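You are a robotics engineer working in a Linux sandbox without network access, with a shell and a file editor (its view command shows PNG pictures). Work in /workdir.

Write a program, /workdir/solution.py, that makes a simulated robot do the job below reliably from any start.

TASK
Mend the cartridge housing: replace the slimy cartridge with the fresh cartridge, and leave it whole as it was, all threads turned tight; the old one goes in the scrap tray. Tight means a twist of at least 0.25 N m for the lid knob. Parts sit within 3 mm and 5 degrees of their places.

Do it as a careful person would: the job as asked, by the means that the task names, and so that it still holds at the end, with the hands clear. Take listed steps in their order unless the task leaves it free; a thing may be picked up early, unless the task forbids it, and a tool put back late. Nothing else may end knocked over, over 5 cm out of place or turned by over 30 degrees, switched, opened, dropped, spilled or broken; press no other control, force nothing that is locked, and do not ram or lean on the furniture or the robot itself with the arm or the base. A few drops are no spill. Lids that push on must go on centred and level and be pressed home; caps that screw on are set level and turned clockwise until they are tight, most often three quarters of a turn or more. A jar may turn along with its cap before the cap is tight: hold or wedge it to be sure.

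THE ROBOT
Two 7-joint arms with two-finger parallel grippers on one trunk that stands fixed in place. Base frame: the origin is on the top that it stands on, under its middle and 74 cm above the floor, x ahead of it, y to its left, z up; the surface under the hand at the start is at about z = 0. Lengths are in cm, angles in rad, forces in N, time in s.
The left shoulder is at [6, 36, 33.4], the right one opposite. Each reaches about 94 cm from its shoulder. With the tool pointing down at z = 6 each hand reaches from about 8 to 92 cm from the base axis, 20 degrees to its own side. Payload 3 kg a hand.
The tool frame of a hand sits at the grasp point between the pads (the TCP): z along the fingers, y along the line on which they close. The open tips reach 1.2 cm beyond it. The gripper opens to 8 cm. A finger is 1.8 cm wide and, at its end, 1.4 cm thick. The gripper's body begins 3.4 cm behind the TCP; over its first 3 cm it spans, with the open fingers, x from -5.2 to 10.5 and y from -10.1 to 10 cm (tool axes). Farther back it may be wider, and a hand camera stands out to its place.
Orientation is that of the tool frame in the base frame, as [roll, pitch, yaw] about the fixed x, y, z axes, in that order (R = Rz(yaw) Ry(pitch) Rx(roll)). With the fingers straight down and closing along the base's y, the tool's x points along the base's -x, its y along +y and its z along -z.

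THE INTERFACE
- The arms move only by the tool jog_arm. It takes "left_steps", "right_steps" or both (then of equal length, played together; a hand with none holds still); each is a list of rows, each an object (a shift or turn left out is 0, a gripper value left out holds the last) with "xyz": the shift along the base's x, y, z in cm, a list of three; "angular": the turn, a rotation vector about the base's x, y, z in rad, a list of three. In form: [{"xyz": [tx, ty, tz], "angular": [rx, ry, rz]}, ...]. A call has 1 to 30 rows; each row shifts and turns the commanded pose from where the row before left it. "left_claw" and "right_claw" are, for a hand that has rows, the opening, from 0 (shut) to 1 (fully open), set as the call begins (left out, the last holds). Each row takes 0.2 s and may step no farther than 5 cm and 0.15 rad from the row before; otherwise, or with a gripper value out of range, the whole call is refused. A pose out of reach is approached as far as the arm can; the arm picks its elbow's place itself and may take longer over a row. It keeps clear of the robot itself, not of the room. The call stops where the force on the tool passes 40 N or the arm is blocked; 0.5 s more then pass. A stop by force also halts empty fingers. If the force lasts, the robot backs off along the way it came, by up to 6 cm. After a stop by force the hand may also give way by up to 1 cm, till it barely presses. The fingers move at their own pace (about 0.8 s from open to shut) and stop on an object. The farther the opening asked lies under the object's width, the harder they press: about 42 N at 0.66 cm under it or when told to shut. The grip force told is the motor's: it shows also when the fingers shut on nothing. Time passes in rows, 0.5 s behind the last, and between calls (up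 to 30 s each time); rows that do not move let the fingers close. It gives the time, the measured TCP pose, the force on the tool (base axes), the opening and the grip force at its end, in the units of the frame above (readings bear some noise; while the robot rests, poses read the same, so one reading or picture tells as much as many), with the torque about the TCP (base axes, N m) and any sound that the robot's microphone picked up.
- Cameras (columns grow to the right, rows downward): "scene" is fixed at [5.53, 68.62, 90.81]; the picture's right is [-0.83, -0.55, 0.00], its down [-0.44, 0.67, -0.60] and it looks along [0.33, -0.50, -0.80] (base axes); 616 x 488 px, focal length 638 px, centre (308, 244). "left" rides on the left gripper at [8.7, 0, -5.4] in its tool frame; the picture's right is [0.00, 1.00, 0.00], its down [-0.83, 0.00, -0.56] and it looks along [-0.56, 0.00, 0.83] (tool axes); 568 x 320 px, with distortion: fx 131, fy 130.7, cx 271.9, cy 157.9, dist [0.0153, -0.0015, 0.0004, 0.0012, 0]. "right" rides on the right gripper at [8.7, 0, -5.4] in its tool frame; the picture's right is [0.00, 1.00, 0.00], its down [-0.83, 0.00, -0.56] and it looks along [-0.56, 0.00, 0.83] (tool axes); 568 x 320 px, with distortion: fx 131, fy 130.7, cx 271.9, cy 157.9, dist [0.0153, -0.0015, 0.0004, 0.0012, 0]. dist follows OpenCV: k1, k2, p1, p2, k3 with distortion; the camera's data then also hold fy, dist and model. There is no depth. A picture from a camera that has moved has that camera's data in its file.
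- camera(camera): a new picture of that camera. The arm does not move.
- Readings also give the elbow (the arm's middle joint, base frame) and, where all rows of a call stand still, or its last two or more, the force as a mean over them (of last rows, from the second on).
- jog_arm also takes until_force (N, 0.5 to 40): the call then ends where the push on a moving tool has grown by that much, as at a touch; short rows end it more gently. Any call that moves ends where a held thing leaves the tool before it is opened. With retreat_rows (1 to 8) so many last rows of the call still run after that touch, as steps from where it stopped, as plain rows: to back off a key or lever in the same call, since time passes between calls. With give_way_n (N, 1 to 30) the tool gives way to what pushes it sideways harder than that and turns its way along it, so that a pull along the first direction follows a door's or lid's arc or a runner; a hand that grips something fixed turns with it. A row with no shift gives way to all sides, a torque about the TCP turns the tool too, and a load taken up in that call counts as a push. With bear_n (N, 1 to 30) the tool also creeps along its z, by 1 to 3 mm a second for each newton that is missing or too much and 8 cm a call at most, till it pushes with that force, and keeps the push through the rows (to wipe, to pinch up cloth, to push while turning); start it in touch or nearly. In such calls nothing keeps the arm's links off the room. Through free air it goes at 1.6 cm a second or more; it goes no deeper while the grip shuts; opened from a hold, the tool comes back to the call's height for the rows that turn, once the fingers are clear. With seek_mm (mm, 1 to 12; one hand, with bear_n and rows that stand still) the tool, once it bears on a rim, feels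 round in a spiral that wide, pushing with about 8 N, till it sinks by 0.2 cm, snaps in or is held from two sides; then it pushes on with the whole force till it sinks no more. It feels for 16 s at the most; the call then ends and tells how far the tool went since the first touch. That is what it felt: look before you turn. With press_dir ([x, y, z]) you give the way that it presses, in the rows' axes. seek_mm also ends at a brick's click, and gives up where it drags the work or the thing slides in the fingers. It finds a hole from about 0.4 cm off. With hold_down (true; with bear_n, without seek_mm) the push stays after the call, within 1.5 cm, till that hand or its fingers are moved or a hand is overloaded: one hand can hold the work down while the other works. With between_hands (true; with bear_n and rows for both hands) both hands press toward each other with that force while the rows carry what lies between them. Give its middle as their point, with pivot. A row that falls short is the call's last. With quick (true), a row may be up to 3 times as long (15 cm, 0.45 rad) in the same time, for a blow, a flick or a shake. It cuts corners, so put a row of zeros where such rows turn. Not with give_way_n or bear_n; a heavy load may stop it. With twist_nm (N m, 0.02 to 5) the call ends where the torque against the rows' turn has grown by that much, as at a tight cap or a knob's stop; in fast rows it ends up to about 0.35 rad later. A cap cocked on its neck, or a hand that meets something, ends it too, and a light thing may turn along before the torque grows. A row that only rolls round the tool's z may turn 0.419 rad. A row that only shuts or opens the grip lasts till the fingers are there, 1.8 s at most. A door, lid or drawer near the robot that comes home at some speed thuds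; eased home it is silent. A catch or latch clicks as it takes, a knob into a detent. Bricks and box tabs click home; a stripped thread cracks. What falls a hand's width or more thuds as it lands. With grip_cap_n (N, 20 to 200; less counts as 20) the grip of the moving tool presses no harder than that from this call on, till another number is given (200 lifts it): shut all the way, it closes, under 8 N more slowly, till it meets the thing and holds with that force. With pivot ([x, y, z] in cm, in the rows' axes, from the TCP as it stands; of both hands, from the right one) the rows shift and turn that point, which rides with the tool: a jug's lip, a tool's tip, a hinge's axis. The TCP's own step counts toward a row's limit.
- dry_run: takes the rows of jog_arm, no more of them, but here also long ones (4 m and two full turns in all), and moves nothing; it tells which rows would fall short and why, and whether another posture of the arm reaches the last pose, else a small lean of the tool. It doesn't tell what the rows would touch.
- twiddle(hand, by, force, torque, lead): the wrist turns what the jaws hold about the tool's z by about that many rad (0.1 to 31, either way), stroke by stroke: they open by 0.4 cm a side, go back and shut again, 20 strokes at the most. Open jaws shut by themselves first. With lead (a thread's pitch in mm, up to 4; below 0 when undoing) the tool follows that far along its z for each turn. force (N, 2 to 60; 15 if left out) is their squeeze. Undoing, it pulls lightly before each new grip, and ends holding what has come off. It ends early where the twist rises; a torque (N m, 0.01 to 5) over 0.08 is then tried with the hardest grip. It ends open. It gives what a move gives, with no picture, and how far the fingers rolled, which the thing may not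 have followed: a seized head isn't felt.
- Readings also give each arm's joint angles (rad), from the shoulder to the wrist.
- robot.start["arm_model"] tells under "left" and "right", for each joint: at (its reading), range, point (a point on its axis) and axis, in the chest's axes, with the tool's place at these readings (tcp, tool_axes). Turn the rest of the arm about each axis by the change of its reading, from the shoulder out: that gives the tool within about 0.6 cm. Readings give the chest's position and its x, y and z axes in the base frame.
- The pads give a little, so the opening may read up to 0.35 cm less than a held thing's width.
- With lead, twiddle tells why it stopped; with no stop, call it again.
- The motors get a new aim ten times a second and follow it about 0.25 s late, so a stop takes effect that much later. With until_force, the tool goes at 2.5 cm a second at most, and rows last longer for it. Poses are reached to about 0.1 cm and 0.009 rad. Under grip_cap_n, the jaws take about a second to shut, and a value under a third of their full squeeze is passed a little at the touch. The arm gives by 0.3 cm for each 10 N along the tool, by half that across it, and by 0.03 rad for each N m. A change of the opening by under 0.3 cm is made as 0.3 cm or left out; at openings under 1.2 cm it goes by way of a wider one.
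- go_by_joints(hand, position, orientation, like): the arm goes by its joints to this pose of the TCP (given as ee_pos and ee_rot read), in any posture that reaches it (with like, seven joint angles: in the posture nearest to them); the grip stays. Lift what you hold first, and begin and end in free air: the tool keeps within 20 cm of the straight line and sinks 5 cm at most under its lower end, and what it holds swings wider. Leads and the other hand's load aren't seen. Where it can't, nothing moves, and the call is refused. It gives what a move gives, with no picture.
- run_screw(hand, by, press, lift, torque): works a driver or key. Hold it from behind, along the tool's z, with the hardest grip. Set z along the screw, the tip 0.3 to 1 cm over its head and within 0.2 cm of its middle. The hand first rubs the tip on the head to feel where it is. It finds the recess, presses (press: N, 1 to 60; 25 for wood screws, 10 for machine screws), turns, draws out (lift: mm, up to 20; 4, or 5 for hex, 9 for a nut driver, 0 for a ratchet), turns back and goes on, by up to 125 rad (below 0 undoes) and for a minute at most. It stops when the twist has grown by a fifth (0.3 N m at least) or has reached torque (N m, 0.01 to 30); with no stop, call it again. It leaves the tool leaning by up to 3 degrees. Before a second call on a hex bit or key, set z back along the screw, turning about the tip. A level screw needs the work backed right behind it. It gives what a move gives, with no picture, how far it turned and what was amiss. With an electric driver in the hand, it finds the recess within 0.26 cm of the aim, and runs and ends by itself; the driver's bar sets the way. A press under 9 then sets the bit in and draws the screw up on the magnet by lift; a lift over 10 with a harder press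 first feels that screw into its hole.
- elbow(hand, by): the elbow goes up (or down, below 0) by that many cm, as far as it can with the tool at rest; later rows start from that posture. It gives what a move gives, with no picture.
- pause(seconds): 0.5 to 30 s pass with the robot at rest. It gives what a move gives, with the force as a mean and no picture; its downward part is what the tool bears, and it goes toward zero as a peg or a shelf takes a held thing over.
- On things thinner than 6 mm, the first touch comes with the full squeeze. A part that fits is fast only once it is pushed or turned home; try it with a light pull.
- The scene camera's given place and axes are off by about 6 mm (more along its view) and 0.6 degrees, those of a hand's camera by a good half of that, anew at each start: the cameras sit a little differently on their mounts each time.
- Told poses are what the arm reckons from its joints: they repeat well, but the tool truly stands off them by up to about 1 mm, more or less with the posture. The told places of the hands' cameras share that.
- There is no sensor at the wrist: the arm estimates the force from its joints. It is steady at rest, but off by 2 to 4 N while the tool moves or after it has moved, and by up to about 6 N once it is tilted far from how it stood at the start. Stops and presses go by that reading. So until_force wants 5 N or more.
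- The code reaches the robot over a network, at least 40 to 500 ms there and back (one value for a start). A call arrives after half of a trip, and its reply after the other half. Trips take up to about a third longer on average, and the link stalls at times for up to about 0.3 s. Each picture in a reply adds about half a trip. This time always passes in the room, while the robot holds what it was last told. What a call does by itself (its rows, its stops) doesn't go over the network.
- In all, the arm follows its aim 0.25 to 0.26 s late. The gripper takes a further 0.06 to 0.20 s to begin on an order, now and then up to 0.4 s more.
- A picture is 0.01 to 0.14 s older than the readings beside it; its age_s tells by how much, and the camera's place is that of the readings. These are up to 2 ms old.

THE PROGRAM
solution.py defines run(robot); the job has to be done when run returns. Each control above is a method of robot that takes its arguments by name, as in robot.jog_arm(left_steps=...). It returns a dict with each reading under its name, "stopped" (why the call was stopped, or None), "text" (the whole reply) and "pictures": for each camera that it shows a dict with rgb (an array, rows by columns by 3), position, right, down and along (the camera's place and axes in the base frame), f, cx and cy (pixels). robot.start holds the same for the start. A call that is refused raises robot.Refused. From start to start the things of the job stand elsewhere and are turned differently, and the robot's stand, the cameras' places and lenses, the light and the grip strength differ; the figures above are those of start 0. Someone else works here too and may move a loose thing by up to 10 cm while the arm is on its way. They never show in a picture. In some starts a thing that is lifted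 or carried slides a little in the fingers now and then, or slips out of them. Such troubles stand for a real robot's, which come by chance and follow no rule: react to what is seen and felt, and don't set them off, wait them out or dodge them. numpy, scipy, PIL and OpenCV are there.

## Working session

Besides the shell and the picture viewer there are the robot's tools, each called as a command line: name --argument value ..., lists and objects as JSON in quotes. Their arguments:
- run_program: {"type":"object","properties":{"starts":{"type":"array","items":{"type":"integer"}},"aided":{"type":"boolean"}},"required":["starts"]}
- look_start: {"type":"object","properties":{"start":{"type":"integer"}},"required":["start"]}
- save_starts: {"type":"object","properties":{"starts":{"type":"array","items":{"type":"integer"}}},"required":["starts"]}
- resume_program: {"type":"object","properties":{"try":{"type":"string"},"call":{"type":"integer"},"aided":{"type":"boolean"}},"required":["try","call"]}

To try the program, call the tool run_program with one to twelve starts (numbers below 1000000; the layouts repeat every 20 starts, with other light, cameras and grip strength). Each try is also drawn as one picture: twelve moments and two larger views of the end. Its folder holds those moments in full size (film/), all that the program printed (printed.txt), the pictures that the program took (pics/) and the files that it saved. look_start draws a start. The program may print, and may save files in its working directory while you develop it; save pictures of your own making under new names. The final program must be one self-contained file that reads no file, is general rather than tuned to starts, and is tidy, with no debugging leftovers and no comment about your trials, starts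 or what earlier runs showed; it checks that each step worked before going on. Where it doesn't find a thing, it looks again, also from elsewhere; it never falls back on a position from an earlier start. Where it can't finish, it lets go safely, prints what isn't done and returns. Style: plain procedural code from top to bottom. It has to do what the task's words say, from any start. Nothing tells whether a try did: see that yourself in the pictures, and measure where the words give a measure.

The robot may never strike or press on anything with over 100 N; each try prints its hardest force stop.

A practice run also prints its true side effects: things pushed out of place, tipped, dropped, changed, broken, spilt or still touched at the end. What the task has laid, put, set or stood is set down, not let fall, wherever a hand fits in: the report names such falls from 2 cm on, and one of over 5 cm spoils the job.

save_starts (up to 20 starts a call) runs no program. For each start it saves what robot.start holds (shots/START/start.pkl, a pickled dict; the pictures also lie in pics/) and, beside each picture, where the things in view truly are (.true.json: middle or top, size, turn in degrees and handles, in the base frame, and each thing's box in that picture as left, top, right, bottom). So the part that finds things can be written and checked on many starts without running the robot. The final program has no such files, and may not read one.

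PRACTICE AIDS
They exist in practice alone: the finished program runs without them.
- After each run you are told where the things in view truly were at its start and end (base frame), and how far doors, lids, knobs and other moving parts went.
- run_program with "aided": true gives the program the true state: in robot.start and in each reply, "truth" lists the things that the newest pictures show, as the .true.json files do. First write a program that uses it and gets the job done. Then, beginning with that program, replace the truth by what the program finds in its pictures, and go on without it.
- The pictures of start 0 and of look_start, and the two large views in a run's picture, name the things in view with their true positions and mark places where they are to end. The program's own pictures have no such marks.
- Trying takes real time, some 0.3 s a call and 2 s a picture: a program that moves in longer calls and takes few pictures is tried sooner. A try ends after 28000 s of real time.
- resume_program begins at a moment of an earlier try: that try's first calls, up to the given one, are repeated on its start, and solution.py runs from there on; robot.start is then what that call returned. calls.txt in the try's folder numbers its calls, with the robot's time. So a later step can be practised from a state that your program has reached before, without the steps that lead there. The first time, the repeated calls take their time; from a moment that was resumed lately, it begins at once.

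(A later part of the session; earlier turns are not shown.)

```bash
cd /workdir; sed -n 1,330p dev/main.py
```

```text
"""Swap the cartridge of the housing.

Knob and lid are set aside, the slimy cartridge goes into the tray and the fresh one
into the tank, then the lid is seated and the knob turned tight. Lengths are in cm.
A hand's pose is (place, yaw, lean): the hand leans back towards the heading of its yaw.
"""
import cv2
import numpy as np
from scipy.optimize import differential_evolution
from scipy.spatial.transform import Rotation

SHOULDER = {'left': np.array([6.0, 36.0]), 'right': np.array([6.0, -36.0])}
PARK = {'left': np.array([28.0, 62.0, 45.0]), 'right': np.array([28.0, -62.0, 45.0])}
MIDDLE_YAW = {'left': -0.8, 'right': 0.8}  # middle of the wrist's range, from the arm's bearing
CAMERA_IN_TOOL = np.array([8.7, 0.0, -5.4])
SHOULDER_HEIGHT, UPPER_ARM, LOWER_ARM = 33.4, 32.7, 39.3
LEAN = 0.715  # the camera looks down, and the palm clears the tank's rod
SWING = (-0.6, 0.92)  # the leans at which a hand can set a part on the table
FAR_LIMIT = 72.0  # the hands stay in front of the wall
ROD_TOP = 19.7
TRAY_FLOOR = 0.4
THREAD = 0.5  # the knob's travel on its rod
UP = np.array([0.0, 0.0, 1.0])
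STILL = {'xyz': [0.0, 0.0, 0.0]}

# Heights count from a part's foot. seat: the foot's height in the housing. edge: radius and height
# of the rim that is measured. face: height of the coloured top, and a ring on it and one around it.
# leans: those of a hand on the upright part. shape: the profile, as radii and heights.
# pleats: the stretch of the profile that lacks the part's colour. squeeze: the grip that it bears, in N.
CARTRIDGE = dict(radius=4.8, height=12.5, seat=2.0, edge=(4.76, 10.5), face=(10.5, 2.6, 4.4, 5.3, 6.5),
                 grip=12.15, squeeze=20, leans=(LEAN,), pleats=1,
                 shape=((4.75, 0), (4.75, 0.7), (4.75, 9.8), (4.75, 10.5), (2.15, 10.5), (2.15, 12.5)))
PARTS = {
    'knob': dict(radius=2.6, height=2.8, seat=18.5, edge=(2.36, 2.8), face=(2.5, 0.0, 2.1, 3.0, 4.5),
                 grip=2.0, squeeze=200, leans=(0.0, 0.4, 0.8, -0.45),
                 shape=((1.4, 0), (1.4, 1.2), (2.3, 1.2), (2.3, 2.7))),
    'lid': dict(radius=6.8, height=5.8, seat=12.7, edge=(2.08, 5.8), face=(2.0, 3.2, 6.0, 7.6, 9.2),
                grip=4.9, squeeze=200, leans=(0.0, 0.45),
                shape=((5.5, 0), (5.5, 0.8), (6.8, 0.8), (6.8, 1.35), (5.8, 1.35), (2.15, 3.6), (2.15, 5.8))),
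    'old cartridge': CARTRIDGE,
    'fresh cartridge': CARTRIDGE,
    'tank': dict(radius=7.2, height=13.5, seat=0.0, edge=(6.03, 13.5), face=(13.5, 5.0, 6.7, 7.5, 9.0)),
    'tray': dict(radius=10.5, height=3.0, seat=0.0, face=(3.0, 6.0, 7.8, 11.0, 13.0)),
}
# Ranges of (red - green) / sum, (green - blue) / sum and brightness, all against the bare table.
COLOURS = {
    'knob': ((0.15, -0.06, 0.2), (1.0, 0.06, 2.0)),
    'lid': ((-0.03, -0.04, 0.0), (0.03, 0.03, 0.64)),
    'old cartridge': ((-0.15, -0.05, 0.3), (-0.02, 0.07, 1.3)),
    'fresh cartridge': ((-0.3, -0.4, 0.3), (-0.035, -0.075, 2.0)),
    'tank': ((0.005, 0.022, 0.2), (0.06, 0.125, 1.5)),
    'tray': ((0.035, 0.115, 0.4), (0.15, 0.4, 2.0)),
    'table': ((-0.02, -0.02, 0.62), (0.016, 0.018, 1.35)),
}
# The mix of red, green and blue that falls most from a part's top to what lies beyond its edge.
CONTRAST = {'knob': (1, -1, 0), 'lid': (1, 1, 1), 'old cartridge': (-1, 1, 0),
            'fresh cartridge': (-1, 0, 1), 'tank': (1, 1, 1)}

CELL = 0.25
GRID = np.stack(np.meshgrid(np.arange(0.0, 76.0, CELL), np.arange(-66.0, 66.0, CELL), indexing='ij'), -1)
TURN = np.arange(72) * np.pi / 36
HAND = np.array(
    [(x, y, z) for x, wide, z in ((-0.9, 5, 1.2), (0.9, 5, 1.2), (0, 7, -2)) for y in (-wide, wide)]
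    + [(x, y, z) for x, z in ((-3, -4.3), (3, -4.3), (-4, -7), (4, -7)) for y in (-10, -6, -2, 2, 6, 10)]
    + [(x, y, z) for x, z in ((-5.2, -4.5), (-5.2, -8), (6.5, -4.5), (10, -5.4), (10.5, -8)) for y in (-3, 3)]
    + [(6.5 * np.cos(a), 6.5 * np.sin(a), z) for a in TURN[::9] for z in (-12, -17, -22, -28)])
FOREARM = np.array([(x, y, -5.5) for x in (0, -10, -20) for y in (-8, 0, 8)])  # its underside, from the wrist

readings = {}  # the robot's newest readings
where = {}  # the place of each thing's foot
mounted = []  # the parts in the housing, from the bottom up
lobe = {}  # the heading of one of the knob's six lobes
camera_shift = {}  # each hand camera's error, in its tool frame
room = {}  # the table's clutter
barred = []  # poses that a hand did not get to


class Stuck(Exception):
    pass


# Geometry

def at(xy, z):
    return np.array([xy[0], xy[1], z], float)


def apart(a, b):
    return np.linalg.norm(np.asarray(a)[..., :2] - np.asarray(b)[..., :2], axis=-1)


def heading(yaw):
    return np.array([np.cos(yaw), np.sin(yaw), 0.0])


def axis(toward, tilt):
    return heading(toward) * np.sin(tilt) + UP * np.cos(tilt)


def other(hand):
    return 'left' if hand == 'right' else 'right'


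def bearing(hand, place):
    return np.arctan2(place[1] - SHOULDER[hand][1], place[0] - SHOULDER[hand][0])


def attitude(yaw, lean):
    return Rotation.from_euler('ZY', [yaw, lean + np.pi])


def plane(z):
    return np.dstack([GRID, np.full(GRID.shape[:2], z)])


def circles(middle, radii):
    return middle + np.multiply.outer(radii, np.stack([np.cos(TURN), np.sin(TURN), 0 * TURN], -1))


def off_line(points, a, b):
    """The level distance of points from the stretch between a and b."""
    span = b[:2] - a[:2]
    share = np.clip((points[..., :2] - a[:2]) @ span / (span @ span + 1e-9), 0, 1)
    return apart(points, a[:2] + share[..., None] * span)


def obstacles(but=None):
    """Everything on the table as upright cylinders: rows of x, y, radius, top."""
    rows = [(*foot[:2], PARTS[kind]['radius'], foot[2] + PARTS[kind]['height'])
            for kind, foot in where.items() if kind != but]
    if 'tank' in where:
        rows += [(*where['tank'][:2], 0.6, ROD_TOP), (*where['tank'][:2], 11.5, 6.0)]
    if 'clutter' not in room:
        return np.array([(35.0, 0.0, 100.0, 30.0)])
    tops = room['clutter'][::8, ::8]
    return np.vstack([rows, np.column_stack([GRID[::8, ::8][tops > 0], np.ones((tops > 0).sum()), tops[tops > 0]])])


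def tallest(a, b, reach, but=None):
    """The top of the tallest thing within reach of the stretch between a and b."""
    things = obstacles(but)
    return things[off_line(things, a, b) < things[:, 2] + reach, 3].max(initial=0.0)


def arm(hand, target):
    """The elbow at its highest, the wrist and the forearm's attitude for a pose of the hand."""
    shoulder, back = at(SHOULDER[hand], SHOULDER_HEIGHT), attitude(*target[1:]).apply(-UP)
    wrist = flange = target[0] + 20.7 * back
    for _ in range(3):
        reach, way = np.linalg.norm(wrist - shoulder), bearing(hand, wrist)
        rise = np.arcsin((wrist - shoulder)[2] / reach)
        rise += np.arccos(np.clip((UPPER_ARM ** 2 + reach ** 2 - LOWER_ARM ** 2) / (2 * UPPER_ARM * reach), -1, 1))
        elbow = shoulder + UPPER_ARM * (heading(way) * np.cos(rise) + UP * np.sin(rise))
        forearm = Rotation.from_euler('ZY', [way, np.arctan2((elbow - wrist)[2], apart(elbow, wrist)) + 0.21])
        across = np.cross(back, np.cross(back, forearm.apply([1, 0, 0])))
        wrist = flange + 8.8 * across / np.linalg.norm(across)
    return elbow, wrist, forearm


def strain(hand, target):
    """Grows as the hand comes in line with the forearm, or its roll nears the end of its range."""
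    place, yaw, lean = target
    bend = -arm(hand, target)[2].apply(UP) @ attitude(yaw, lean).apply(UP)
    return 25 * max(0.6 - bend, 0) + max(abs(yaw - bearing(hand, place) - MIDDLE_YAW[hand]) - 1.5, 0)


def crowding(hand, target, but):
    """How badly the arm at this pose crowds the things on the table, the other arm's base and the wall."""
    _, wrist, forearm = arm(hand, target)
    points = np.vstack([target[0] + attitude(*target[1:]).apply(HAND), wrist + forearm.apply(FOREARM)])
    if points[:, 2].min() < 0.2:
        return np.inf
    things = np.vstack([obstacles(but), (*SHOULDER[other(hand)], 12.0, 50.0)])
    gaps = np.dstack([apart(points[:, None], things) - things[:, 2], points[:, None, 2] - things[:, 3]])
    gap = (np.linalg.norm(np.maximum(gaps, 0), axis=2) + 2 * np.minimum(gaps.max(2), 0)).min(1)
    return (np.maximum(3.0 - gap, 0) ** 2).sum() / 4 + 10 * np.maximum(points[:, 0] - FAR_LIMIT, 0).sum()


def awkwardness(hand, places):
    """Grows where places on the table lie far from a hand's shoulder or behind the housing."""
    reach = apart(places, SHOULDER[hand]) + 0.01
    wrist = places[..., :2] + (SHOULDER[hand] - places[..., :2]) * (10 / reach)[..., None]
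    return 0.2 * reach + 2 * np.maximum(reach - 68, 0) + 2 * np.maximum(18 - apart(wrist, where['tank']), 0)


def on_housing(foot):
    return apart(foot, where['tank']) < 3.0


def hand_for(place):
    return 'right' if on_housing(place) else min(SHOULDER, key=lambda hand: awkwardness(hand, place))


# Moving

def pose(hand):
    place = np.array(readings[hand + '_ee_pos'], float)
    axes = Rotation.from_euler('xyz', readings[hand + '_ee_rot']).as_matrix()
    yaw = np.arctan2(-axes[0, 1], axes[1, 1])
    lean = np.arctan2(-axes[:, 2] @ heading(yaw), -axes[2, 2])
    wound = bearing(hand, place) - readings[hand + '_joint angles'][6]
    return place, yaw + 2 * np.pi * np.round((wound - yaw) / (2 * np.pi)), lean


def rows_through(hand, way, step, turn):
    """Rows that lead from the hand's pose through the poses of a way, with a halt at each."""
    place, yaw, lean = pose(hand)
    before = Rotation.from_euler('xyz', readings[hand + '_ee_rot'])
    rows = []
    for to_place, to_yaw, to_lean in way:
        count = int(max(np.linalg.norm(to_place - place) / step, np.hypot(to_yaw - yaw, to_lean - lean) / turn)) + 1
        for share in np.arange(1, count + 1) / count:
            after = attitude(yaw + share * (to_yaw - yaw), lean + share * (to_lean - lean))
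            rows.append({'xyz': ((to_place - place) / count).tolist(),
                         'angular': (after * before.inv()).as_rotvec().tolist()})
            before = after
        rows.append(STILL)
        place, yaw, lean = to_place, to_yaw, to_lean
    return rows


def move(robot, hand, way, step=3.5, **options):
    """Go through the poses of a way. True if the hand got to the last."""
    rows = rows_through(hand, way, step, 0.11) + [STILL]
    for first in range(0, len(rows), 30):
        readings.update(robot.jog_arm(**{hand + '_steps': rows[first:first + 30]}, **options))
        if readings['stopped']:
            return False
    if readings[hand + '_elbow'][2] < arm(hand, pose(hand))[0][2] - 3.0:
        readings.update(robot.elbow(hand=hand, by=30))
    place, yaw, lean = pose(hand)
    return np.linalg.norm(place - way[-1][0]) < 0.8 and np.hypot(yaw - way[-1][1], lean - way[-1][2]) < 0.06


def in_reach(robot, hand, way):
    rows = [row for row in rows_through(hand, way, 30.0, 0.6) if row is not STILL]
    return 'every row is in reach' in robot.dry_run(**{hand + '_steps': rows})['text']


def feel_down(robot, hand, target, step=1.0):
    """Sink to a pose, stopping at a touch. True if nothing was in the way."""
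    for _ in range(4):
        before = pose(hand)[0][2]
        if move(robot, hand, [target], step, until_force=8):
            return True
        if before - pose(hand)[0][2] < 0.3 or 'left the tool' in (readings['stopped'] or ''):
            break
    return False


def jaws(robot, hand, opening):
    readings.update(robot.jog_arm(**{hand + '_steps': [STILL] * 6, hand + '_claw': opening / 8.0}))


def holds(hand):
    return 2.0 < readings[hand + '_finger_gap'] < 5.4 and readings[hand + '_grip_force'] > 5


def raised(target, z):
    return at(target[0], max(target[0][2], z)), target[1], target[2]


def way_over(start, target):
    """The way of an empty hand up, across and to above the target."""
    z = max(tallest(start[0], target[0], 13.0) + 3.0, 17.0)
    return [raised(start, z), raised(target, z)]


def yaws(hand, place, first=0.0, step=np.pi / 12):
    """The yaws first + n * step that the wrist allows at a place."""
    every = first + step * np.arange(-60, 61)
    return every[np.abs(every - bearing(hand, place) - MIDDLE_YAW[hand]) < 2.6]


def best_way(robot, hand, targets, way_to, but, liked_yaw, drawback=lambda yaw, lean: 0.0):
    """The way to that of the targets which leaves most room and is in reach, or None."""
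    def cost(target):
        place, yaw, lean = target
        failures = sum(np.linalg.norm(place - bad[0]) < 2.0 and np.hypot(yaw - bad[1], lean - bad[2]) < 0.4
                       for bad in barred)
        return (crowding(hand, target, but) + strain(hand, target) + drawback(yaw, lean) + 20 * failures
                + 0.5 * abs(yaw - liked_yaw) + 2 * abs(lean) + 0.2 * place[2])

    costs = np.array([cost(target) for target in targets])
    for index in np.argsort(costs)[:60]:
        way = way_to(targets[index])
        if costs[index] < np.inf and in_reach(robot, hand, way):
            return way
    return None


def park(robot, hand):
    if np.linalg.norm(pose(hand)[0] - PARK[hand]) < 2.0:
        return
    target = (PARK[hand], 0.0, 0.0)
    if not move(robot, hand, way_over(pose(hand), target), **{hand + '_claw': 1.0}):
        move(robot, hand, [raised(pose(hand), 40.0)])
        readings.update(robot.go_by_joints(hand=hand, position=PARK[hand].tolist(), orientation=[np.pi, 0.0, np.pi],
                                           like=robot.start[hand + '_joint angles']))
    if np.linalg.norm(pose(hand)[0] - PARK[hand]) > 5.0:
        raise Stuck('the %s hand cannot get out of the way' % hand)


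def go(robot, hand, targets, liked_yaw=None):
    """Take the empty hand to the best of some poses, the other hand parked."""
    park(robot, other(hand))
    for _ in range(3):
        start = pose(hand)
        way = best_way(robot, hand, targets, lambda target: way_over(start, target) + [target], None,
                       start[1] if liked_yaw is None else liked_yaw)
        if way and move(robot, hand, way[:-1], **{hand + '_claw': 1.0}):
            if way[-1][0][2] < pose(hand)[0][2] - 0.3:
                feel_down(robot, hand, way[-1])
            return
        park(robot, hand)
    raise Stuck('a place to look from is out of reach')


# Reading pictures

def project(picture, points):
    rays = points - picture['position']
    depth = np.maximum(rays @ picture['along'], 1e-3)
    x, y = rays @ picture['right'] / depth, rays @ picture['down'] / depth
    k1, k2, p1, p2, k3 = picture['dist']
    r2 = np.minimum(x * x + y * y, 9.0)
    gain = 1 + r2 * (k1 + r2 * (k2 + r2 * k3))
    u = picture['f'] * (x * gain + 2 * p1 * x * y + p2 * (r2 + 2 * x * x)) + picture['cx']
    v = picture['fy'] * (y * gain + p1 * (r2 + 2 * y * y) + 2 * p2 * x * y) + picture['cy']
    return u.astype(np.float32), v.astype(np.float32)
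```

```bash
cd /workdir; sed -n 330,640p dev/main.py
```

```text
    return u.astype(np.float32), v.astype(np.float32)


def sample(picture, image, points):
    """The values of an image, laid over the picture, at points in the room."""
    return cv2.remap(image.astype(np.float32), *project(picture, points), cv2.INTER_LINEAR, borderValue=0)


def snap(robot, hand):
    """A picture from a hand, with its colours measured against the table's."""
    picture = dict(robot.camera(camera=hand)['pictures'][hand])
    tool = Rotation.from_euler('xyz', readings[hand + '_ee_rot'])
    picture['position'] = picture['position'] + tool.apply(camera_shift.get(hand, np.zeros(3)))
    rgb = picture['rgb'].astype(np.float32)
    v, u = np.indices(rgb.shape[:2]) - np.array([picture['cy'], picture['cx']])[:, None, None]
    picture['open'] = (v < 22) | ((v < 85) & (np.abs(u) < 40))  # not behind the gripper
    table = plane(0.0)[40:240:4, 84:444:4]
    colours = sample(picture, rgb, table)[sample(picture, picture['open'], table) > 0.99] + 0.1
    brightness = colours.mean(1, keepdims=True)
    rgb /= np.median(colours / brightness, axis=0) * np.median(brightness)
    red, green, blue = cv2.split(cv2.GaussianBlur(rgb, (0, 0), 1.0))
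    total = red + green + blue + 0.05
    picture['rgb'] = rgb
    picture['hue'] = np.dstack([(red - green) / total, (green - blue) / total, total / 3])
    return picture


def coloured(picture, kind):
    low, high = COLOURS[kind]
    return ((picture['hue'] > low) & (picture['hue'] < high)).all(-1) & picture['open']


def disc(outer, inner=0.0):
    steps = np.arange(-int(outer / CELL), int(outer / CELL) + 1) * CELL
    radius = np.hypot(*np.meshgrid(steps, steps))
    return ((radius >= inner) & (radius <= outer)).astype(np.uint8)


def ring_mean(values, inner, outer):
    ring = disc(outer, inner).astype(np.float32)
    return cv2.filter2D(values, -1, ring / ring.sum(), borderType=cv2.BORDER_CONSTANT)


def likeness(picture, kind, foot_z):
    """For each cell of the table, how much the picture looks like that thing being there."""
    height, *rings = PARTS[kind]['face']
    colour = sample(picture, coloured(picture, kind), plane(foot_z + height))
    standing = ring_mean(colour, *rings[:2]) - ring_mean(colour, *rings[2:])
    if PARTS[kind] is not CARTRIDGE or foot_z > 0:
        return standing
    # On its side, a cartridge shows little more of its colour than the rims of its ends.
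    ends = ring_mean(sample(picture, coloured(picture, kind), plane(CARTRIDGE['radius'])), 0.0, 7.0)
    return np.maximum(standing, 0.45 * np.tanh(14 * ring_mean(ends, 0.0, 4.0)))


def sighting(pictures, kind, foot_z, allowed=True):
    """The score and the place of the best match of a thing among the allowed cells."""
    score = np.mean([likeness(picture, kind, foot_z) for picture in pictures], axis=0) * allowed
    best = np.unravel_index(np.argmax(score), score.shape)
    return score[best], at(GRID[best], foot_z)


def outline(picture, kind, foot):
    """Fit a part's round edge, seen from above: its foot and a lobe's heading, or None."""
    radius, height = PARTS[kind]['edge']
    middle = foot + [0, 0, height]
    radii = radius + np.arange(-0.7, 0.71, 0.04)
    terms = np.stack([1 + 0 * TURN, np.cos(TURN), np.sin(TURN), np.cos(6 * TURN), np.sin(6 * TURN)], 1)
    image = picture['rgb'] @ np.array(CONTRAST[kind], np.float32)
    for _ in range(5):
        values = cv2.GaussianBlur(sample(picture, image, circles(middle, radii)), (0, 0), 0.7, sigmaY=1.5)
        fall = np.maximum(values[:-1] - values[1:], 0)
        steep = (fall / (fall.max(0) + 1e-9)) ** 4 + 1e-9
        edge = (radii[1:] - 0.02) @ steep / steep.sum(0)
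        trust = np.ones(len(TURN))
        for _ in range(6):
            fit = np.linalg.lstsq(terms * trust[:, None], edge * trust, rcond=None)[0]
            miss = edge - terms @ fit
            trust = 1 / np.hypot(1, miss / 0.05)
        middle = middle + [fit[1], fit[2], 0]
    if np.mean(np.abs(miss) < 0.12) < 0.66:
        return None
    middle = picture['position'] + (middle - picture['position']) * radius / fit[0]
    return middle - [0, 0, height], np.arctan2(fit[4], fit[3]) / 6


def resting(kind, place, up):
    """The foot of a part with this axis whose middle is over a place on a surface."""
    foot = place - up * PARTS[kind]['height'] / 2
    foot[2] = place[2] + max(radius * np.hypot(*up[:2]) - height * up[2] for radius, height in PARTS[kind]['shape'])
    return foot


def silhouette(picture, kind, foot, up):
    """The pixels in which a picture would show a part's colour."""
    radii, heights = np.transpose(PARTS[kind]['shape'])
    turn = Rotation.from_euler('ZY', [np.arctan2(up[1], up[0]), np.arccos(up[2])]).as_matrix()
    upright = circles(np.outer(heights, UP)[:, None], radii)[:, ::3]
    rings = (np.stack(project(picture, foot + upright @ turn.T), -1) * 16).astype(np.int32)
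    eye = (picture['position'] - foot) @ up
    mask = np.zeros(picture['open'].shape, np.uint8)
    for index in np.argsort(-np.maximum(heights[:-1] - eye, eye - heights[1:])):
        cv2.fillConvexPoly(mask, cv2.convexHull(np.vstack(rings[index:index + 2])),
                           int(index != PARTS[kind].get('pleats')), shift=4)
    return mask


def lie_of(pictures, kind, place):
    """Match a part near a place to some pictures: its foot, its axis and the share that matches."""
    masks = [coloured(picture, kind).astype(np.uint8) for picture in pictures]
    seen = [picture['open'].astype(np.uint8) for picture in pictures]

    def lie(guess):
        up = axis(*guess[3:])
        return resting(kind, place + guess[:3], up), up

    def counts(guess):
        drawn = [silhouette(picture, kind, *lie(guess)) for picture in pictures]
        return [sum(cv2.countNonZero(a & b) for a, b in zip(drawn, layers)) for layers in (masks, seen)]

    def mismatch(guess):
        hits, area = counts(guess)
        return area - 2 * hits

    near = [(-PARTS[kind]['radius'], PARTS[kind]['radius'])] * 2 + [(0.0, 1.2)]
    fits = [differential_evolution(mismatch, near + [(toward - 1.0, toward + 1.0), tilts], strategy='randtobest1bin',
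                                   maxiter=50, popsize=7, recombination=0.9, tol=0, seed=0, polish=False)
            for toward in TURN[::18] for tilts in ((0.0, 1.3), (1.3, 2.0), (2.0, np.pi))]
    guess = min(fits, key=lambda fit: fit.fun).x
    hits, area = counts(guess)
    return (*lie(guess), hits / max(area, 1))


def tray_outline(picture, foot):
    """The foot of the square tray near a place, or None."""
    yellow = (sample(picture, coloured(picture, 'tray'), plane(3.0)) > 0.5) & (apart(GRID, foot) < 12.5)
    if not yellow.any():
        return None
    middle, sides, _ = cv2.minAreaRect(GRID[yellow].astype(np.float32))
    return (at(middle, 0.0), 0.0) if 12.5 < min(sides) and max(sides) < 17.5 else None


# Finding things

def view_from(robot, hand, xy, heights, lean=LEAN, liked_yaw=None, side=None, used=()):
    """A picture from above a point, or from off to one side, at a yaw not used yet and as low as there is room."""
    targets = [(at(xy, z) + (0.0 if side is None else 11.0 * heading(yaw + side))
                - attitude(yaw, lean).apply(CAMERA_IN_TOOL), yaw, lean)
               for z in heights for yaw in yaws(hand, xy) if all(abs(yaw - old) > 0.65 for old in used)]
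    go(robot, hand, targets, liked_yaw)
    return snap(robot, hand)


def look_at(robot, hand, kind, **wishes):
    low = 36.0 if kind == 'tray' or apart(where[kind], where['tank']) < 8 else PARTS[kind]['height'] + 17.0
    return view_from(robot, hand, where[kind], (low, low + 10.0), **wishes)


def overview(robot, again=False):
    """Two pictures of the whole table; when looking again, from other places."""
    places = ((32.0, -34.0), (30.0, 4.0)) if again else ((42.0, -24.0), (40.0, 8.0))
    return [view_from(robot, 'right', xy, (54.0,), 0.35, 0.0) for xy in places]


def survey(robot):
    """Find the housing by its knob, the fresh cartridge and the tray, and map the other clutter."""
    pictures = []
    for again in (False, True):
        pictures += overview(robot, again)
        seen = {kind: sighting(pictures, kind, z)
                for kind, z in (('knob', PARTS['knob']['seat']), ('fresh cartridge', 0.0), ('tray', 0.0))}
        if min(score for score, _ in seen.values()) > 0.55:
            break
    for kind, (score, foot) in seen.items():
        if score < 0.2:
            raise Stuck('the %s is not to be seen' % kind)
        where[kind] = foot
    mounted.extend(['old cartridge', 'lid', 'knob'])
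    note_housing(where['knob'])
    busy = np.min([clutter_in(picture) for picture in pictures], axis=0)
    # What is neither table nor a known thing counts as a heap with steep sides.
    busy = cv2.dilate(busy, disc(2.0))
    room['clutter'] = np.minimum(4.5 * CELL * cv2.distanceTransform(busy, cv2.DIST_L2, 5), 27.0)


def clutter_in(picture):
    """The cells where a picture shows neither bare table nor a known thing; small gaps are closed."""
    odd = sample(picture, picture['open'] & ~coloured(picture, 'table'), plane(0.0)) > 0.5
    eye = picture['position']
    for kind, radius, top in (('tank', 13.0, 6.0), ('tank', 8.0, 21.0), ('fresh cartridge', 6.0, 12.5),
                              ('tray', 11.0, 3.0)):
        for scale in eye[2] / (eye[2] - np.linspace(0.0, top, 6)):
            odd &= apart(GRID, eye + (where[kind] - eye) * scale) > radius * scale
    odd = cv2.morphologyEx(cv2.medianBlur(odd.astype(np.uint8), 7), cv2.MORPH_CLOSE, disc(7.0))
    return odd | (sample(picture, picture['open'], plane(0.0)) < 0.5)


def note_housing(xy):
    where['tank'] = at(xy, 0.0)
    for kind in mounted:
        where[kind] = at(xy, PARTS[kind]['seat'])


def best_guess(pictures, kind, reach):
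    """The score and the place of the best match within reach of where a thing was."""
    near = apart(GRID, where[kind]) < reach
    if kind in mounted or kind == 'tank':
        return sighting(pictures, kind, PARTS[kind]['seat'], near)
    from_tank = apart(GRID, where['tank'])
    guesses = [sighting(pictures, kind, 0.0, near & (from_tank > 8.0) & (room['clutter'] < 9.0))]
    if kind != 'tray':
        guesses.append(sighting(pictures, kind, PARTS[kind]['seat'], near & (from_tank < 3.0)))
    return max(guesses, key=lambda guess: guess[0])


def measure(picture, kind, foot):
    return tray_outline(picture, foot) if kind == 'tray' else outline(picture, kind, foot)


def top_part():
    return mounted[-1] if mounted and mounted[-1] in ('knob', 'lid') else 'tank'


def calibrate(robot, hand):
    """Measure the error of a hand's camera: seen from three sides, the housing must stay put."""
    kind = top_part()
    for _ in range(3):
        terms, seen, used = [], [], []
        for turn in (0.0, -1.0, 1.0):
            picture = look_at(robot, hand, kind, liked_yaw=bearing(hand, where['tank']) + turn, used=used)
            used.append(pose(hand)[1])
            score, foot = best_guess([picture], kind, 13.0)
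            fit = measure(picture, kind, foot) if score > 0.3 else None
            if fit:
                note_housing(fit[0])
                tool = Rotation.from_euler('xyz', readings[hand + '_ee_rot']).as_matrix()
                terms.append(np.hstack([np.eye(3, 2), -tool]))
                seen.append(fit[0] - [0, 0, PARTS[kind]['seat']])
        if len(seen) == 3:
            fit, miss = np.linalg.lstsq(np.vstack(terms), np.hstack(seen), rcond=None)[:2]
            if len(miss) and miss[0] < 0.2 ** 2:
                camera_shift[hand] = fit[2:]
                note_housing(fit[:2])
                return
        park(robot, hand)
    raise Stuck('the housing cannot be measured')


def search(robot, kind, again):
    score, foot = best_guess(overview(robot, again), kind, 200.0)
    if score > 0.15:
        where[kind] = foot


def find(robot, kind, hand=None):
    """Measure a thing from straight above, looking elsewhere if it has gone. True if it stands upright."""
    searches = misses = 0
    for _ in range(10):
        eye = hand or hand_for(where[kind])
        if eye not in camera_shift:
            calibrate(robot, eye)
        picture = look_at(robot, eye, kind)
        score, foot = best_guess([picture], kind, 25.0)
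        if score < 0.3:
            if searches == 2:
                break
            search(robot, kind, searches > 0)
            searches += 1
            continue
        fit = measure(picture, kind, foot)
        if fit is None or fit[0][2] < -0.7:
            where[kind] = foot
            misses += 1
            if misses == 3:
                return False
            continue
        foot, lobe[kind] = fit
        play = 0.3 if kind == 'knob' else 0.45
        foot[2] = next((z for z in (0.0, PARTS[kind]['seat']) if -0.7 < foot[2] - z < play), foot[2])
        if kind != 'tray' and apart(foot, where['tray']) < 6.0 and foot[2] < 1.0:
            foot[2] = TRAY_FLOOR
        if kind in mounted or kind == 'tank':
            note_housing(foot)
        where[kind] = foot
        if apart(foot, picture['position']) < 1.5:
            return True
    raise Stuck('the %s is not to be found' % kind)


def study(robot, hand, kind):
    """Look at a fallen part from three sides. Notes its foot and tells its axis."""
    middle = bearing(hand, where[kind]) + MIDDLE_YAW[hand]
    pictures = [look_at(robot, hand, kind, liked_yaw=middle + side, side=side) for side in (-1.2, 0.0, 1.2)]
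    foot, up, share = lie_of(pictures, kind, at(where[kind], 0.0))
    if share < 0.45:
        return None
    where[kind] = foot
    return up


def free_spot(hand, kind):
    """A bare place near a part where a hand can set it aside."""
    busy = room['clutter'] > 0
    for name, foot in where.items():
        if name != kind:
            busy = busy | (apart(GRID, foot) < PARTS[name]['radius'] + (3.0 if name == 'tank' else 0.0))
    if kind != 'fresh cartridge':
        busy = busy | (off_line(GRID, where['fresh cartridge'], where['tank']) < 3.0)
    free = CELL * cv2.distanceTransform((~busy).astype(np.uint8), cv2.DIST_L2, 5) - PARTS[kind]['radius']
    usable = (free > 2.0) & (GRID[..., 0] > 24) & (GRID[..., 0] < FAR_LIMIT - 16)
    if not usable.any():
```

```bash
cd /workdir; sed -n 640,1000p dev/main.py; cat dev/wrap.py; cat dev/drops.py; cat dev/g.sh; cat /tmp/ed.py
```

```text
    if not usable.any():
        raise Stuck('there is no room to set the %s aside' % kind)
    cost = (apart(GRID, where[kind]) + 4 * np.maximum(6.0 - free, 0) + 2 * awkwardness(hand, GRID)
            + 3 * np.maximum(22.0 - apart(GRID, where['tank']), 0)
            + 6 * np.maximum(38.0 - apart(GRID, SHOULDER[hand]), 0))
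    return at(GRID[usable][np.argmin(cost[usable])], 0.0)


# Handling things

def grip_pose(kind, foot, up, yaw, lean, aside=0.14):
    """The hand's pose on a part. A leaning hand keeps a little aside, for the tank's rod."""
    place = foot + up * PARTS[kind]['grip'] + heading(yaw) * aside * lean
    return at(place, max(place[2], 1.8)), yaw, lean


def slant(up, yaw, lean):
    """How far a part's axis leans towards one finger of a hand, and how much more than the hand it leans back."""
    x, y, z = attitude(yaw, lean).inv().apply(up)
    return abs(np.arcsin(y)), np.arctan2(-x, -z)


def tilt_left(up, yaw, lean):
    """The least tilt with which a hand can set down a part that it takes so."""
    across, skew = slant(up, yaw, lean)
    return np.arccos(np.cos(across) * np.cos(skew + np.clip(-skew, *SWING)))


def grips(hand, kind, up):
    """The yaws and leans at which a hand can take a part with this axis."""
    foot = where[kind]
    if up[2] > 0.99:
        choice = yaws(hand, foot, lobe[kind] + np.pi / 6, np.pi / 3) if kind == 'knob' else yaws(hand, foot)
        return [(yaw, lean) for yaw in choice for lean in PARTS[kind]['leans'][:1 if on_housing(foot) else None]]
    every = [(yaw, lean) for yaw in yaws(hand, foot, np.arctan2(up[1], up[0])) for lean in np.arange(-0.75, 1.1, 0.15)]
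    return [grip for grip in every if kind == 'knob' or (np.abs(slant(up, *grip)) < (0.3, 1.3)).all()]


def reach_for(robot, hand, targets, kind, up, opening):
    """Lower the open hand to the best of some poses on a part. True if it got there."""
    park(robot, other(hand))
    start = pose(hand)
    way = best_way(robot, hand, targets,
                   lambda target: way_over(start, target) + [target, raised(target, target[0][2] + 22.0)],
                   kind, bearing(hand, where['tank']) if kind in ('knob', 'lid') else start[1],
                   lambda yaw, lean: 30 * tilt_left(up, yaw, lean))
    if way is None:
        park(robot, hand)
        return False
    if move(robot, hand, way[:2], grip_cap_n=PARTS[kind]['squeeze'], **{hand + '_claw': opening / 8.0}):
        feel_down(robot, hand, way[2])
        if np.linalg.norm(pose(hand)[0] - way[2][0]) < 0.5:
            return True
    barred.append(way[2])
    return False


def surround(robot, hand, kind, up=UP):
    """Put the open fingers round a part that has just been measured. True if they got there."""
    foot = where[kind]
    targets = [grip_pose(kind, foot, up, yaw, lean, 0.7) for yaw, lean in grips(hand, kind, up)]
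    if not reach_for(robot, hand, targets, kind, up, 6.4 if on_housing(foot) and 'cartridge' in kind else 7.2):
        return False
    move(robot, hand, [grip_pose(kind, foot, up, *pose(hand)[1:])])
    return True


def turn_knob(robot, hand, sense, **options):
    """Turn the knob up (-1) or down (1) its rod till it stops. Tells why it did."""
    for _ in range(9):
        place, yaw, _ = pose(hand)
        move(robot, hand, [(at(place, PARTS['knob']['seat'] + PARTS['knob']['grip'] + 0.2), yaw, 0.0)])
        readings.update(robot.twiddle(hand=hand, by=7 * sense, force=20, lead=1.25 * sense, **options))
        if readings['stopped'] and (sense > 0 or 'come off' in readings['stopped']):
            return readings['stopped']
    return ''


def pick(robot, hand, kind, up):
    """Grip a part that has just been measured; the knob is undone from its rod. True if it is held."""
    if surround(robot, hand, kind, up):
        if kind != 'knob' or not on_housing(where[kind]) or turn_knob(robot, hand, -1):
            jaws(robot, hand, 0.0)
            if holds(hand):
                return True
    let_go(robot, hand)
    return False


def let_go(robot, hand):
    if readings[hand + '_finger_gap'] < 6.0:
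        jaws(robot, hand, 6.4)
    place, yaw, lean = pose(hand)
    move(robot, hand, [(place + heading(yaw) * 0.7 * lean + [0, 0, 5.0], yaw, lean)], 2.0)


def carry_way(kind, start, target):
    """The way of a held part up, across and down to the target."""
    part = PARTS[kind]
    sweep = part['radius'] + 2.0 + part['grip'] * min(abs(target[2] - start[2]), 1.0)
    z = max(tallest(start[0], target[0], sweep, kind) + part['grip'] + 1.8,
            tallest(start[0], target[0], 13.0, kind) + 2.0, start[0][2] + 2.0)
    return [raised(start, z), raised(target, z), target]


def lower(robot, hand, target):
    """Lower a held part till it rests. Tells how far above the target that is."""
    place, yaw, lean = target
    if feel_down(robot, hand, (place + [0, 0, 2.0], yaw, lean)) and holds(hand):
        feel_down(robot, hand, (place - [0, 0, 1.0], yaw, lean), 0.25)
    return pose(hand)[0][2] - place[2]


def set_down(robot, hand, kind, goal, skew):
    """Take a held part, which leans by skew more than the hand, to a goal. True if it rests there."""
    start = pose(hand)
    lean = np.clip(-skew, *SWING)
    axes = {yaw: axis(yaw, lean + skew) for yaw in yaws(hand, goal, start[1])}
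    targets = [grip_pose(kind, resting(kind, goal, up), up, yaw, lean) for yaw, up in axes.items()]
    way = best_way(robot, hand, targets, lambda target: carry_way(kind, start, target), kind, start[1])
    if way is None or not move(robot, hand, way[:-1], 3.0) or not holds(hand):
        return False
    high = lower(robot, hand, way[-1])
    if not on_housing(goal):
        return holds(hand) and high < 1.8
    if 0.35 < high < 2.5 and holds(hand):
        readings.update(robot.jog_arm(**{hand + '_steps': [STILL] * 3}, bear_n=10, seek_mm=4, press_dir=[0, 0, -1]))
        high = pose(hand)[0][2] - way[-1][0][2]
    return holds(hand) and -0.6 < high < (0.45 if kind == 'knob' else 1.3)


def deliver(robot, hand, kind, goal, up):
    """Leave a held part at a goal, or else in a free place. True if it was left at the goal."""
    skew = slant(up, *pose(hand)[1:])[1]
    for attempt in range(4):
        spot = free_spot(hand, kind) if attempt else goal
        done = set_down(robot, hand, kind, spot, skew)
        if done or not holds(hand):
            where[kind] = spot.copy() if done else at(pose(hand)[0], 0.0)
            let_go(robot, hand)
            return done and not attempt
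        if spot[2] == 0.0:
            room['clutter'][apart(GRID, spot) < PARTS[kind]['radius']] = 6.0
    raise Stuck('the %s cannot be set down' % kind)


def shift(robot, hand, kind, goal, up=UP):
    """Take a measured part to a goal. True if it was left there."""
    if not pick(robot, hand, kind, up):
        return False
    if kind in mounted:
        mounted.remove(kind)
    return deliver(robot, hand, kind, goal, up)


def find_upright(robot, kind, hand=None):
    """Measure a thing. A part that has fallen over is first stood up in a free place."""
    for attempt in range(8):
        if find(robot, kind, hand):
            return
        if 'shape' in PARTS[kind] and kind not in mounted:
            helper = hand_for(where[kind])
            up = study(robot, helper, kind)
            if up is None:
                search(robot, kind, attempt % 2)
            elif not (kind == 'lid' and up[2] < 0):
                shift(robot, helper, kind, free_spot(helper, kind), up)
    raise Stuck('the %s does not stand upright' % kind)


# The steps of the job

def set_aside(robot, kind):
    for _ in range(6):
        find_upright(robot, kind)
        if where[kind][2] < 0.2 and apart(where[kind], where['tank']) > PARTS[kind]['radius'] + 9.0:
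            return
        hand = hand_for(where[kind])
        shift(robot, hand, kind, free_spot(hand, kind))
    raise Stuck('the %s cannot be taken off' % kind)


def scrap(robot, kind):
    for _ in range(6):
        find_upright(robot, 'tray')
        hand = hand_for(where['tray'] if on_housing(where[kind]) else where[kind])
        find_upright(robot, kind, hand)
        if apart(where[kind], where['tray']) < 3.2 and where[kind][2] < 1.0:
            return
        if not shift(robot, hand, kind, where['tray'] + [0, 0, TRAY_FLOOR]):
            find_upright(robot, kind)
    raise Stuck('the %s cannot be put into the tray' % kind)


def seat(robot, kind):
    """Put a part into its place in the housing; the knob comes to rest on the start of its thread."""
    slack = THREAD if kind == 'knob' else 0.0
    for _ in range(6):
        hand = hand_for(where[kind])
        find_upright(robot, top_part(), hand)
        goal = at(where['tank'], PARTS[kind]['seat'] + slack)
        find_upright(robot, kind)
        done = shift(robot, hand_for(where[kind]), kind, goal)
        find_upright(robot, kind, hand if done else None)
        if apart(where[kind], goal) < 0.25 + slack / 2 and abs(where[kind][2] - goal[2]) <= slack:
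            return
        if kind != 'fresh cartridge' and on_housing(where[kind]):
            set_aside(robot, kind)
    raise Stuck('the %s does not go into its place' % kind)


def tighten(robot, hand, kind):
    """Run the knob down its rod. True if a further twist no longer moves it and it sits on the lid."""
    tight = False
    for _ in range(3):
        if not find(robot, kind, hand) or not on_housing(where[kind]):
            return False
        if tight:
            return where[kind][2] == PARTS[kind]['seat']
        if surround(robot, hand, kind) and turn_knob(robot, hand, 1, torque=0.5):
            readings.update(robot.twiddle(hand=hand, by=0.6, force=20, lead=1.25, torque=0.45))
            tight = 'torque asked for' in (readings['stopped'] or '') and readings['fingers rolled'] < 0.25
        let_go(robot, hand)
    return False


def fit(robot, kind):
    for _ in range(3):
        seat(robot, kind)
        if kind != 'knob' or tighten(robot, 'right', kind):
            mounted.append(kind)
            return
        set_aside(robot, kind)
    raise Stuck('the %s does not turn tight' % kind)


def run(robot):
    readings.update(robot.start)
    steps = [('take the knob off', set_aside, 'knob'), ('take the lid off', set_aside, 'lid'),
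             ('scrap the old cartridge', scrap, 'old cartridge'), ('put the fresh cartridge in', fit, 'fresh cartridge'),
             ('put the lid on', fit, 'lid'), ('turn the knob tight', fit, 'knob')]
    try:
        survey(robot)
        while steps:
            _, action, kind = steps[0]
            action(robot, kind)
            steps.pop(0)
        print('Done: the fresh cartridge is in, the knob is tight and the old cartridge is in the tray.')
    except (Stuck, robot.Refused) as trouble:
        print('Stopped: %s. Not done: %s.' % (trouble, ', '.join(words for words, _, _ in steps)))
    for hand in ('left', 'right'):
        try:
            if holds(hand):
                place, yaw, lean = pose(hand)
                feel_down(robot, hand, (at(place, 1.0), yaw, lean))
                let_go(robot, hand)
            park(robot, hand)
        except (Stuck, robot.Refused) as trouble:
            print('The %s hand is not parked: %s.' % (hand, trouble))


# ---- dev wrapper
import pickle, traceback, time as _time
LOG=open('log.txt','w'); PICS=[]; DEPTH=[0]
NAME={'knob':'lid knob','fresh cartridge':'fresh cartridge','old cartridge':'slimy cartridge','lid':'housing lid','tank':'housing tank','tray':'scrap tray'}
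def _f(x):
    if isinstance(x,np.ndarray): return str(np.round(x,2).tolist()) if x.size<8 else 'arr'
    if isinstance(x,(float,np.floating)): return '%.2f'%x
    if isinstance(x,dict): return 'pic' if 'rgb' in x else '{..}'
    if isinstance(x,(list,tuple)): return '('+','.join(_f(y) for y in x[:6])+')' if len(x)<9 else '[%d]'%len(x)
    if callable(x) or hasattr(x,'jog_arm'): return ''
    return str(x)
def log(*a): LOG.write('%6.1f '%readings.get('time',0)+' '*DEPTH[0]+' '.join(str(x) for x in a)+'\n'); LOG.flush()
def tr(kind):
    for x in readings.get('truth') or []:
        if x['name']==NAME.get(kind): return x
def _trace(name,pre=False):
    fn=globals().get(name)
    if fn is None: return
    def w(*a,**k):
        if pre: log('>',name,*[_f(x) for x in a])
        DEPTH[0]+=1
        try: r=fn(*a,**k)
        finally: DEPTH[0]-=1
        extra=''
        if name in('find',):
            t=tr(a[1]); extra='where %s'%_f(where[a[1]])
            if t: extra+=' err %s tilt %s'%(_f(where[a[1]]-np.array(t['centre'][:2]+t['foot_top_z'][:1])),t['tilt'])
        if name=='calibrate': extra=_f(camera_shift[a[1]])
        if name=='study' and r is not None:
            t=tr(a[2]); extra='foot %s tilt %.0f'%(_f(where[a[2]]),np.degrees(np.arccos(r[2])))
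            if t: extra+=' centre err %s true tilt %s'%(_f(where[a[2]]+r*PARTS[a[2]]['height']/2-t['centre']),t['tilt'])
        if name in('feel_down','move','jaws','pick','set_down','lower','turn_knob','surround'):
            h=a[1]; extra='at %s j56 %s gap %s F %s %s %s'%(_f(pose(h)),readings[h+'_joint angles'][4:6],readings[h+'_finger_gap'],readings[h+'_contact_force'],(readings['stopped'] or '')[:110],readings.get('heard') or '')
        if name=='move' and r: return r
        log(name,*([] if pre else [_f(x) for x in a if not(name=='best_way' and isinstance(x,list))]),'->',_f(r),extra)
        return r
    globals()[name]=w
for n in ('find','calibrate','pick','set_down','shift','set_aside','scrap','fit','survey','study','turn_over','seat','tighten','surround'): _trace(n,True)
for n in ('best_guess','measure','best_way','feel_down','move','lower','free_spot','turn_knob','lie_of'): _trace(n)
_in_reach=in_reach
def in_reach(robot,hand,way):
    r=_in_reach(robot,hand,way)
    if not r: log('unreachable',_f(way[-1]))
    return r
_snap=snap
def snap(robot,hand):
    cam=robot.camera
    class R:
        def camera(s,camera):
            s.r=cam(camera=camera); return s.r
    q=R(); p=_snap(q,hand); readings['truth']=q.r.get('truth')
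    raw=dict(q.r['pictures'][hand]); raw['position']=p['position']
    PICS.append({'tag':'t%.0f'%readings['time'],'hand':hand,'pic':raw,'truth':q.r.get('truth'),'pos':readings[hand+'_ee_pos'],'rot':readings[hand+'_ee_rot']})
    log('snap',len(PICS)-1,hand,_f(p['position']),_f(pose(hand)[1]))
    return p
_set_down=set_down
DROPS={}
RNG=[None]
def set_down(robot,hand,kind,goal,skew):
    key=(kind,bool(on_housing(goal)))
    if DROPS.get(key,0)>0 and abs(skew+pose(hand)[2])<0.1:
        DROPS[key]-=1
        start=pose(hand); way=carry_way(kind,start,grip_pose(kind,goal,UP,start[1],start[2]))
        a,b=way[0][0],way[1][0]; L=np.linalg.norm(b-a); d=RNG[0].uniform(*DROP_AT[kind]); fr=min(d/L,1) if not key[1] else max(1-d/L,0)
        if move(robot,hand,[way[0],(a+(b-a)*fr,start[1],start[2])],3.0):
            jaws(robot,hand,8.0); print('t%.0f DROP %s at %.1f from the housing'%(readings['time'],kind,apart(pose(hand)[0],where['tank'])))
        return False
    r=_set_down(robot,hand,kind,goal,skew)
    if not r: print('t%.0f set_down %s failed, holds %s, at %s, %.1f from the housing'%(readings['time'],kind,holds(hand),_f(pose(hand)[0]),apart(pose(hand)[0],where['tank'])))
    return r
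_study=study
def study(robot,hand,kind):
    r=_study(robot,hand,kind); t=tr(kind)
    print('t%.0f study %s tilt %s true %s'%(readings['time'],kind,None if r is None else round(np.degrees(np.arccos(r[2]))),t and (t['tilt'],t['centre'])))
    return r
_run=run
def run(robot):
    RNG[0]=np.random.default_rng(int(robot.start['pictures']['scene']['rgb'].sum()))
    _el=robot.elbow
    def el(**k):
        log('ELBOW',k,readings[k['hand']+'_elbow'],_f(pose(k['hand']))); return _el(**k)
    _jog=robot.jog_arm
    def jog(**k):
        r=_jog(**k)
        if 'blocked' in (r['stopped'] or ''): print('t%.0f %s'%(r['time'],r['stopped'][:100]))
        return r
    class Rb:
        def __getattr__(s,n): return el if n=='elbow' else jog if n=='jog_arm' else getattr(robot,n)
    try: _run(Rb()); print('end t%.0f'%readings['time'])
    except Exception: print(traceback.format_exc()[-900:])
    finally:
        pickle.dump(PICS,open('pics.pkl','wb')); pickle.dump({'where':where,'room':room,'shift':camera_shift,'mounted':mounted},open('state.pkl','wb'))

# ---- drops
DROPS.update({('knob',False):1,('knob',True):2,('old cartridge',False):1,('fresh cartridge',True):1})
DROP_AT={'knob':(0.5,16),'lid':(1,14),'old cartridge':(2,11),'fresh cartridge':(2,11)}
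g () 
{ 
    echo "== $1";
    awk -v a=$2 -v b=$3 '$1>=a && $1<=b' runs/$R"_start"$1/log.txt | grep -v -E "snap|best_guess|measure|feel_down" | sed 's/stopped in row [0-9]* (\(right\|left\) hand)://; s/the force on the tool changed.*/TOUCH/; s/; the comm.*//' | awk '/unreachable/{n++; if(n<4)print; next}{if(n>3)print "   ..."n; n=0; print}' | cut -c1-250
}
s=open('/workdir/dev/main.py').read()
def rep(a,b,n=1):
    global s
    assert s.count(a)>=1,a
    assert n!=1 or s.count(a)==1,(a,s.count(a))
    s=s.replace(a,b)
def between(a,b,new):
    global s
    i=s.index(a); j=s.index(b,i); s=s[:i]+new+s[j:]
def save(): open('/workdir/dev/main.py','w').write(s)
```

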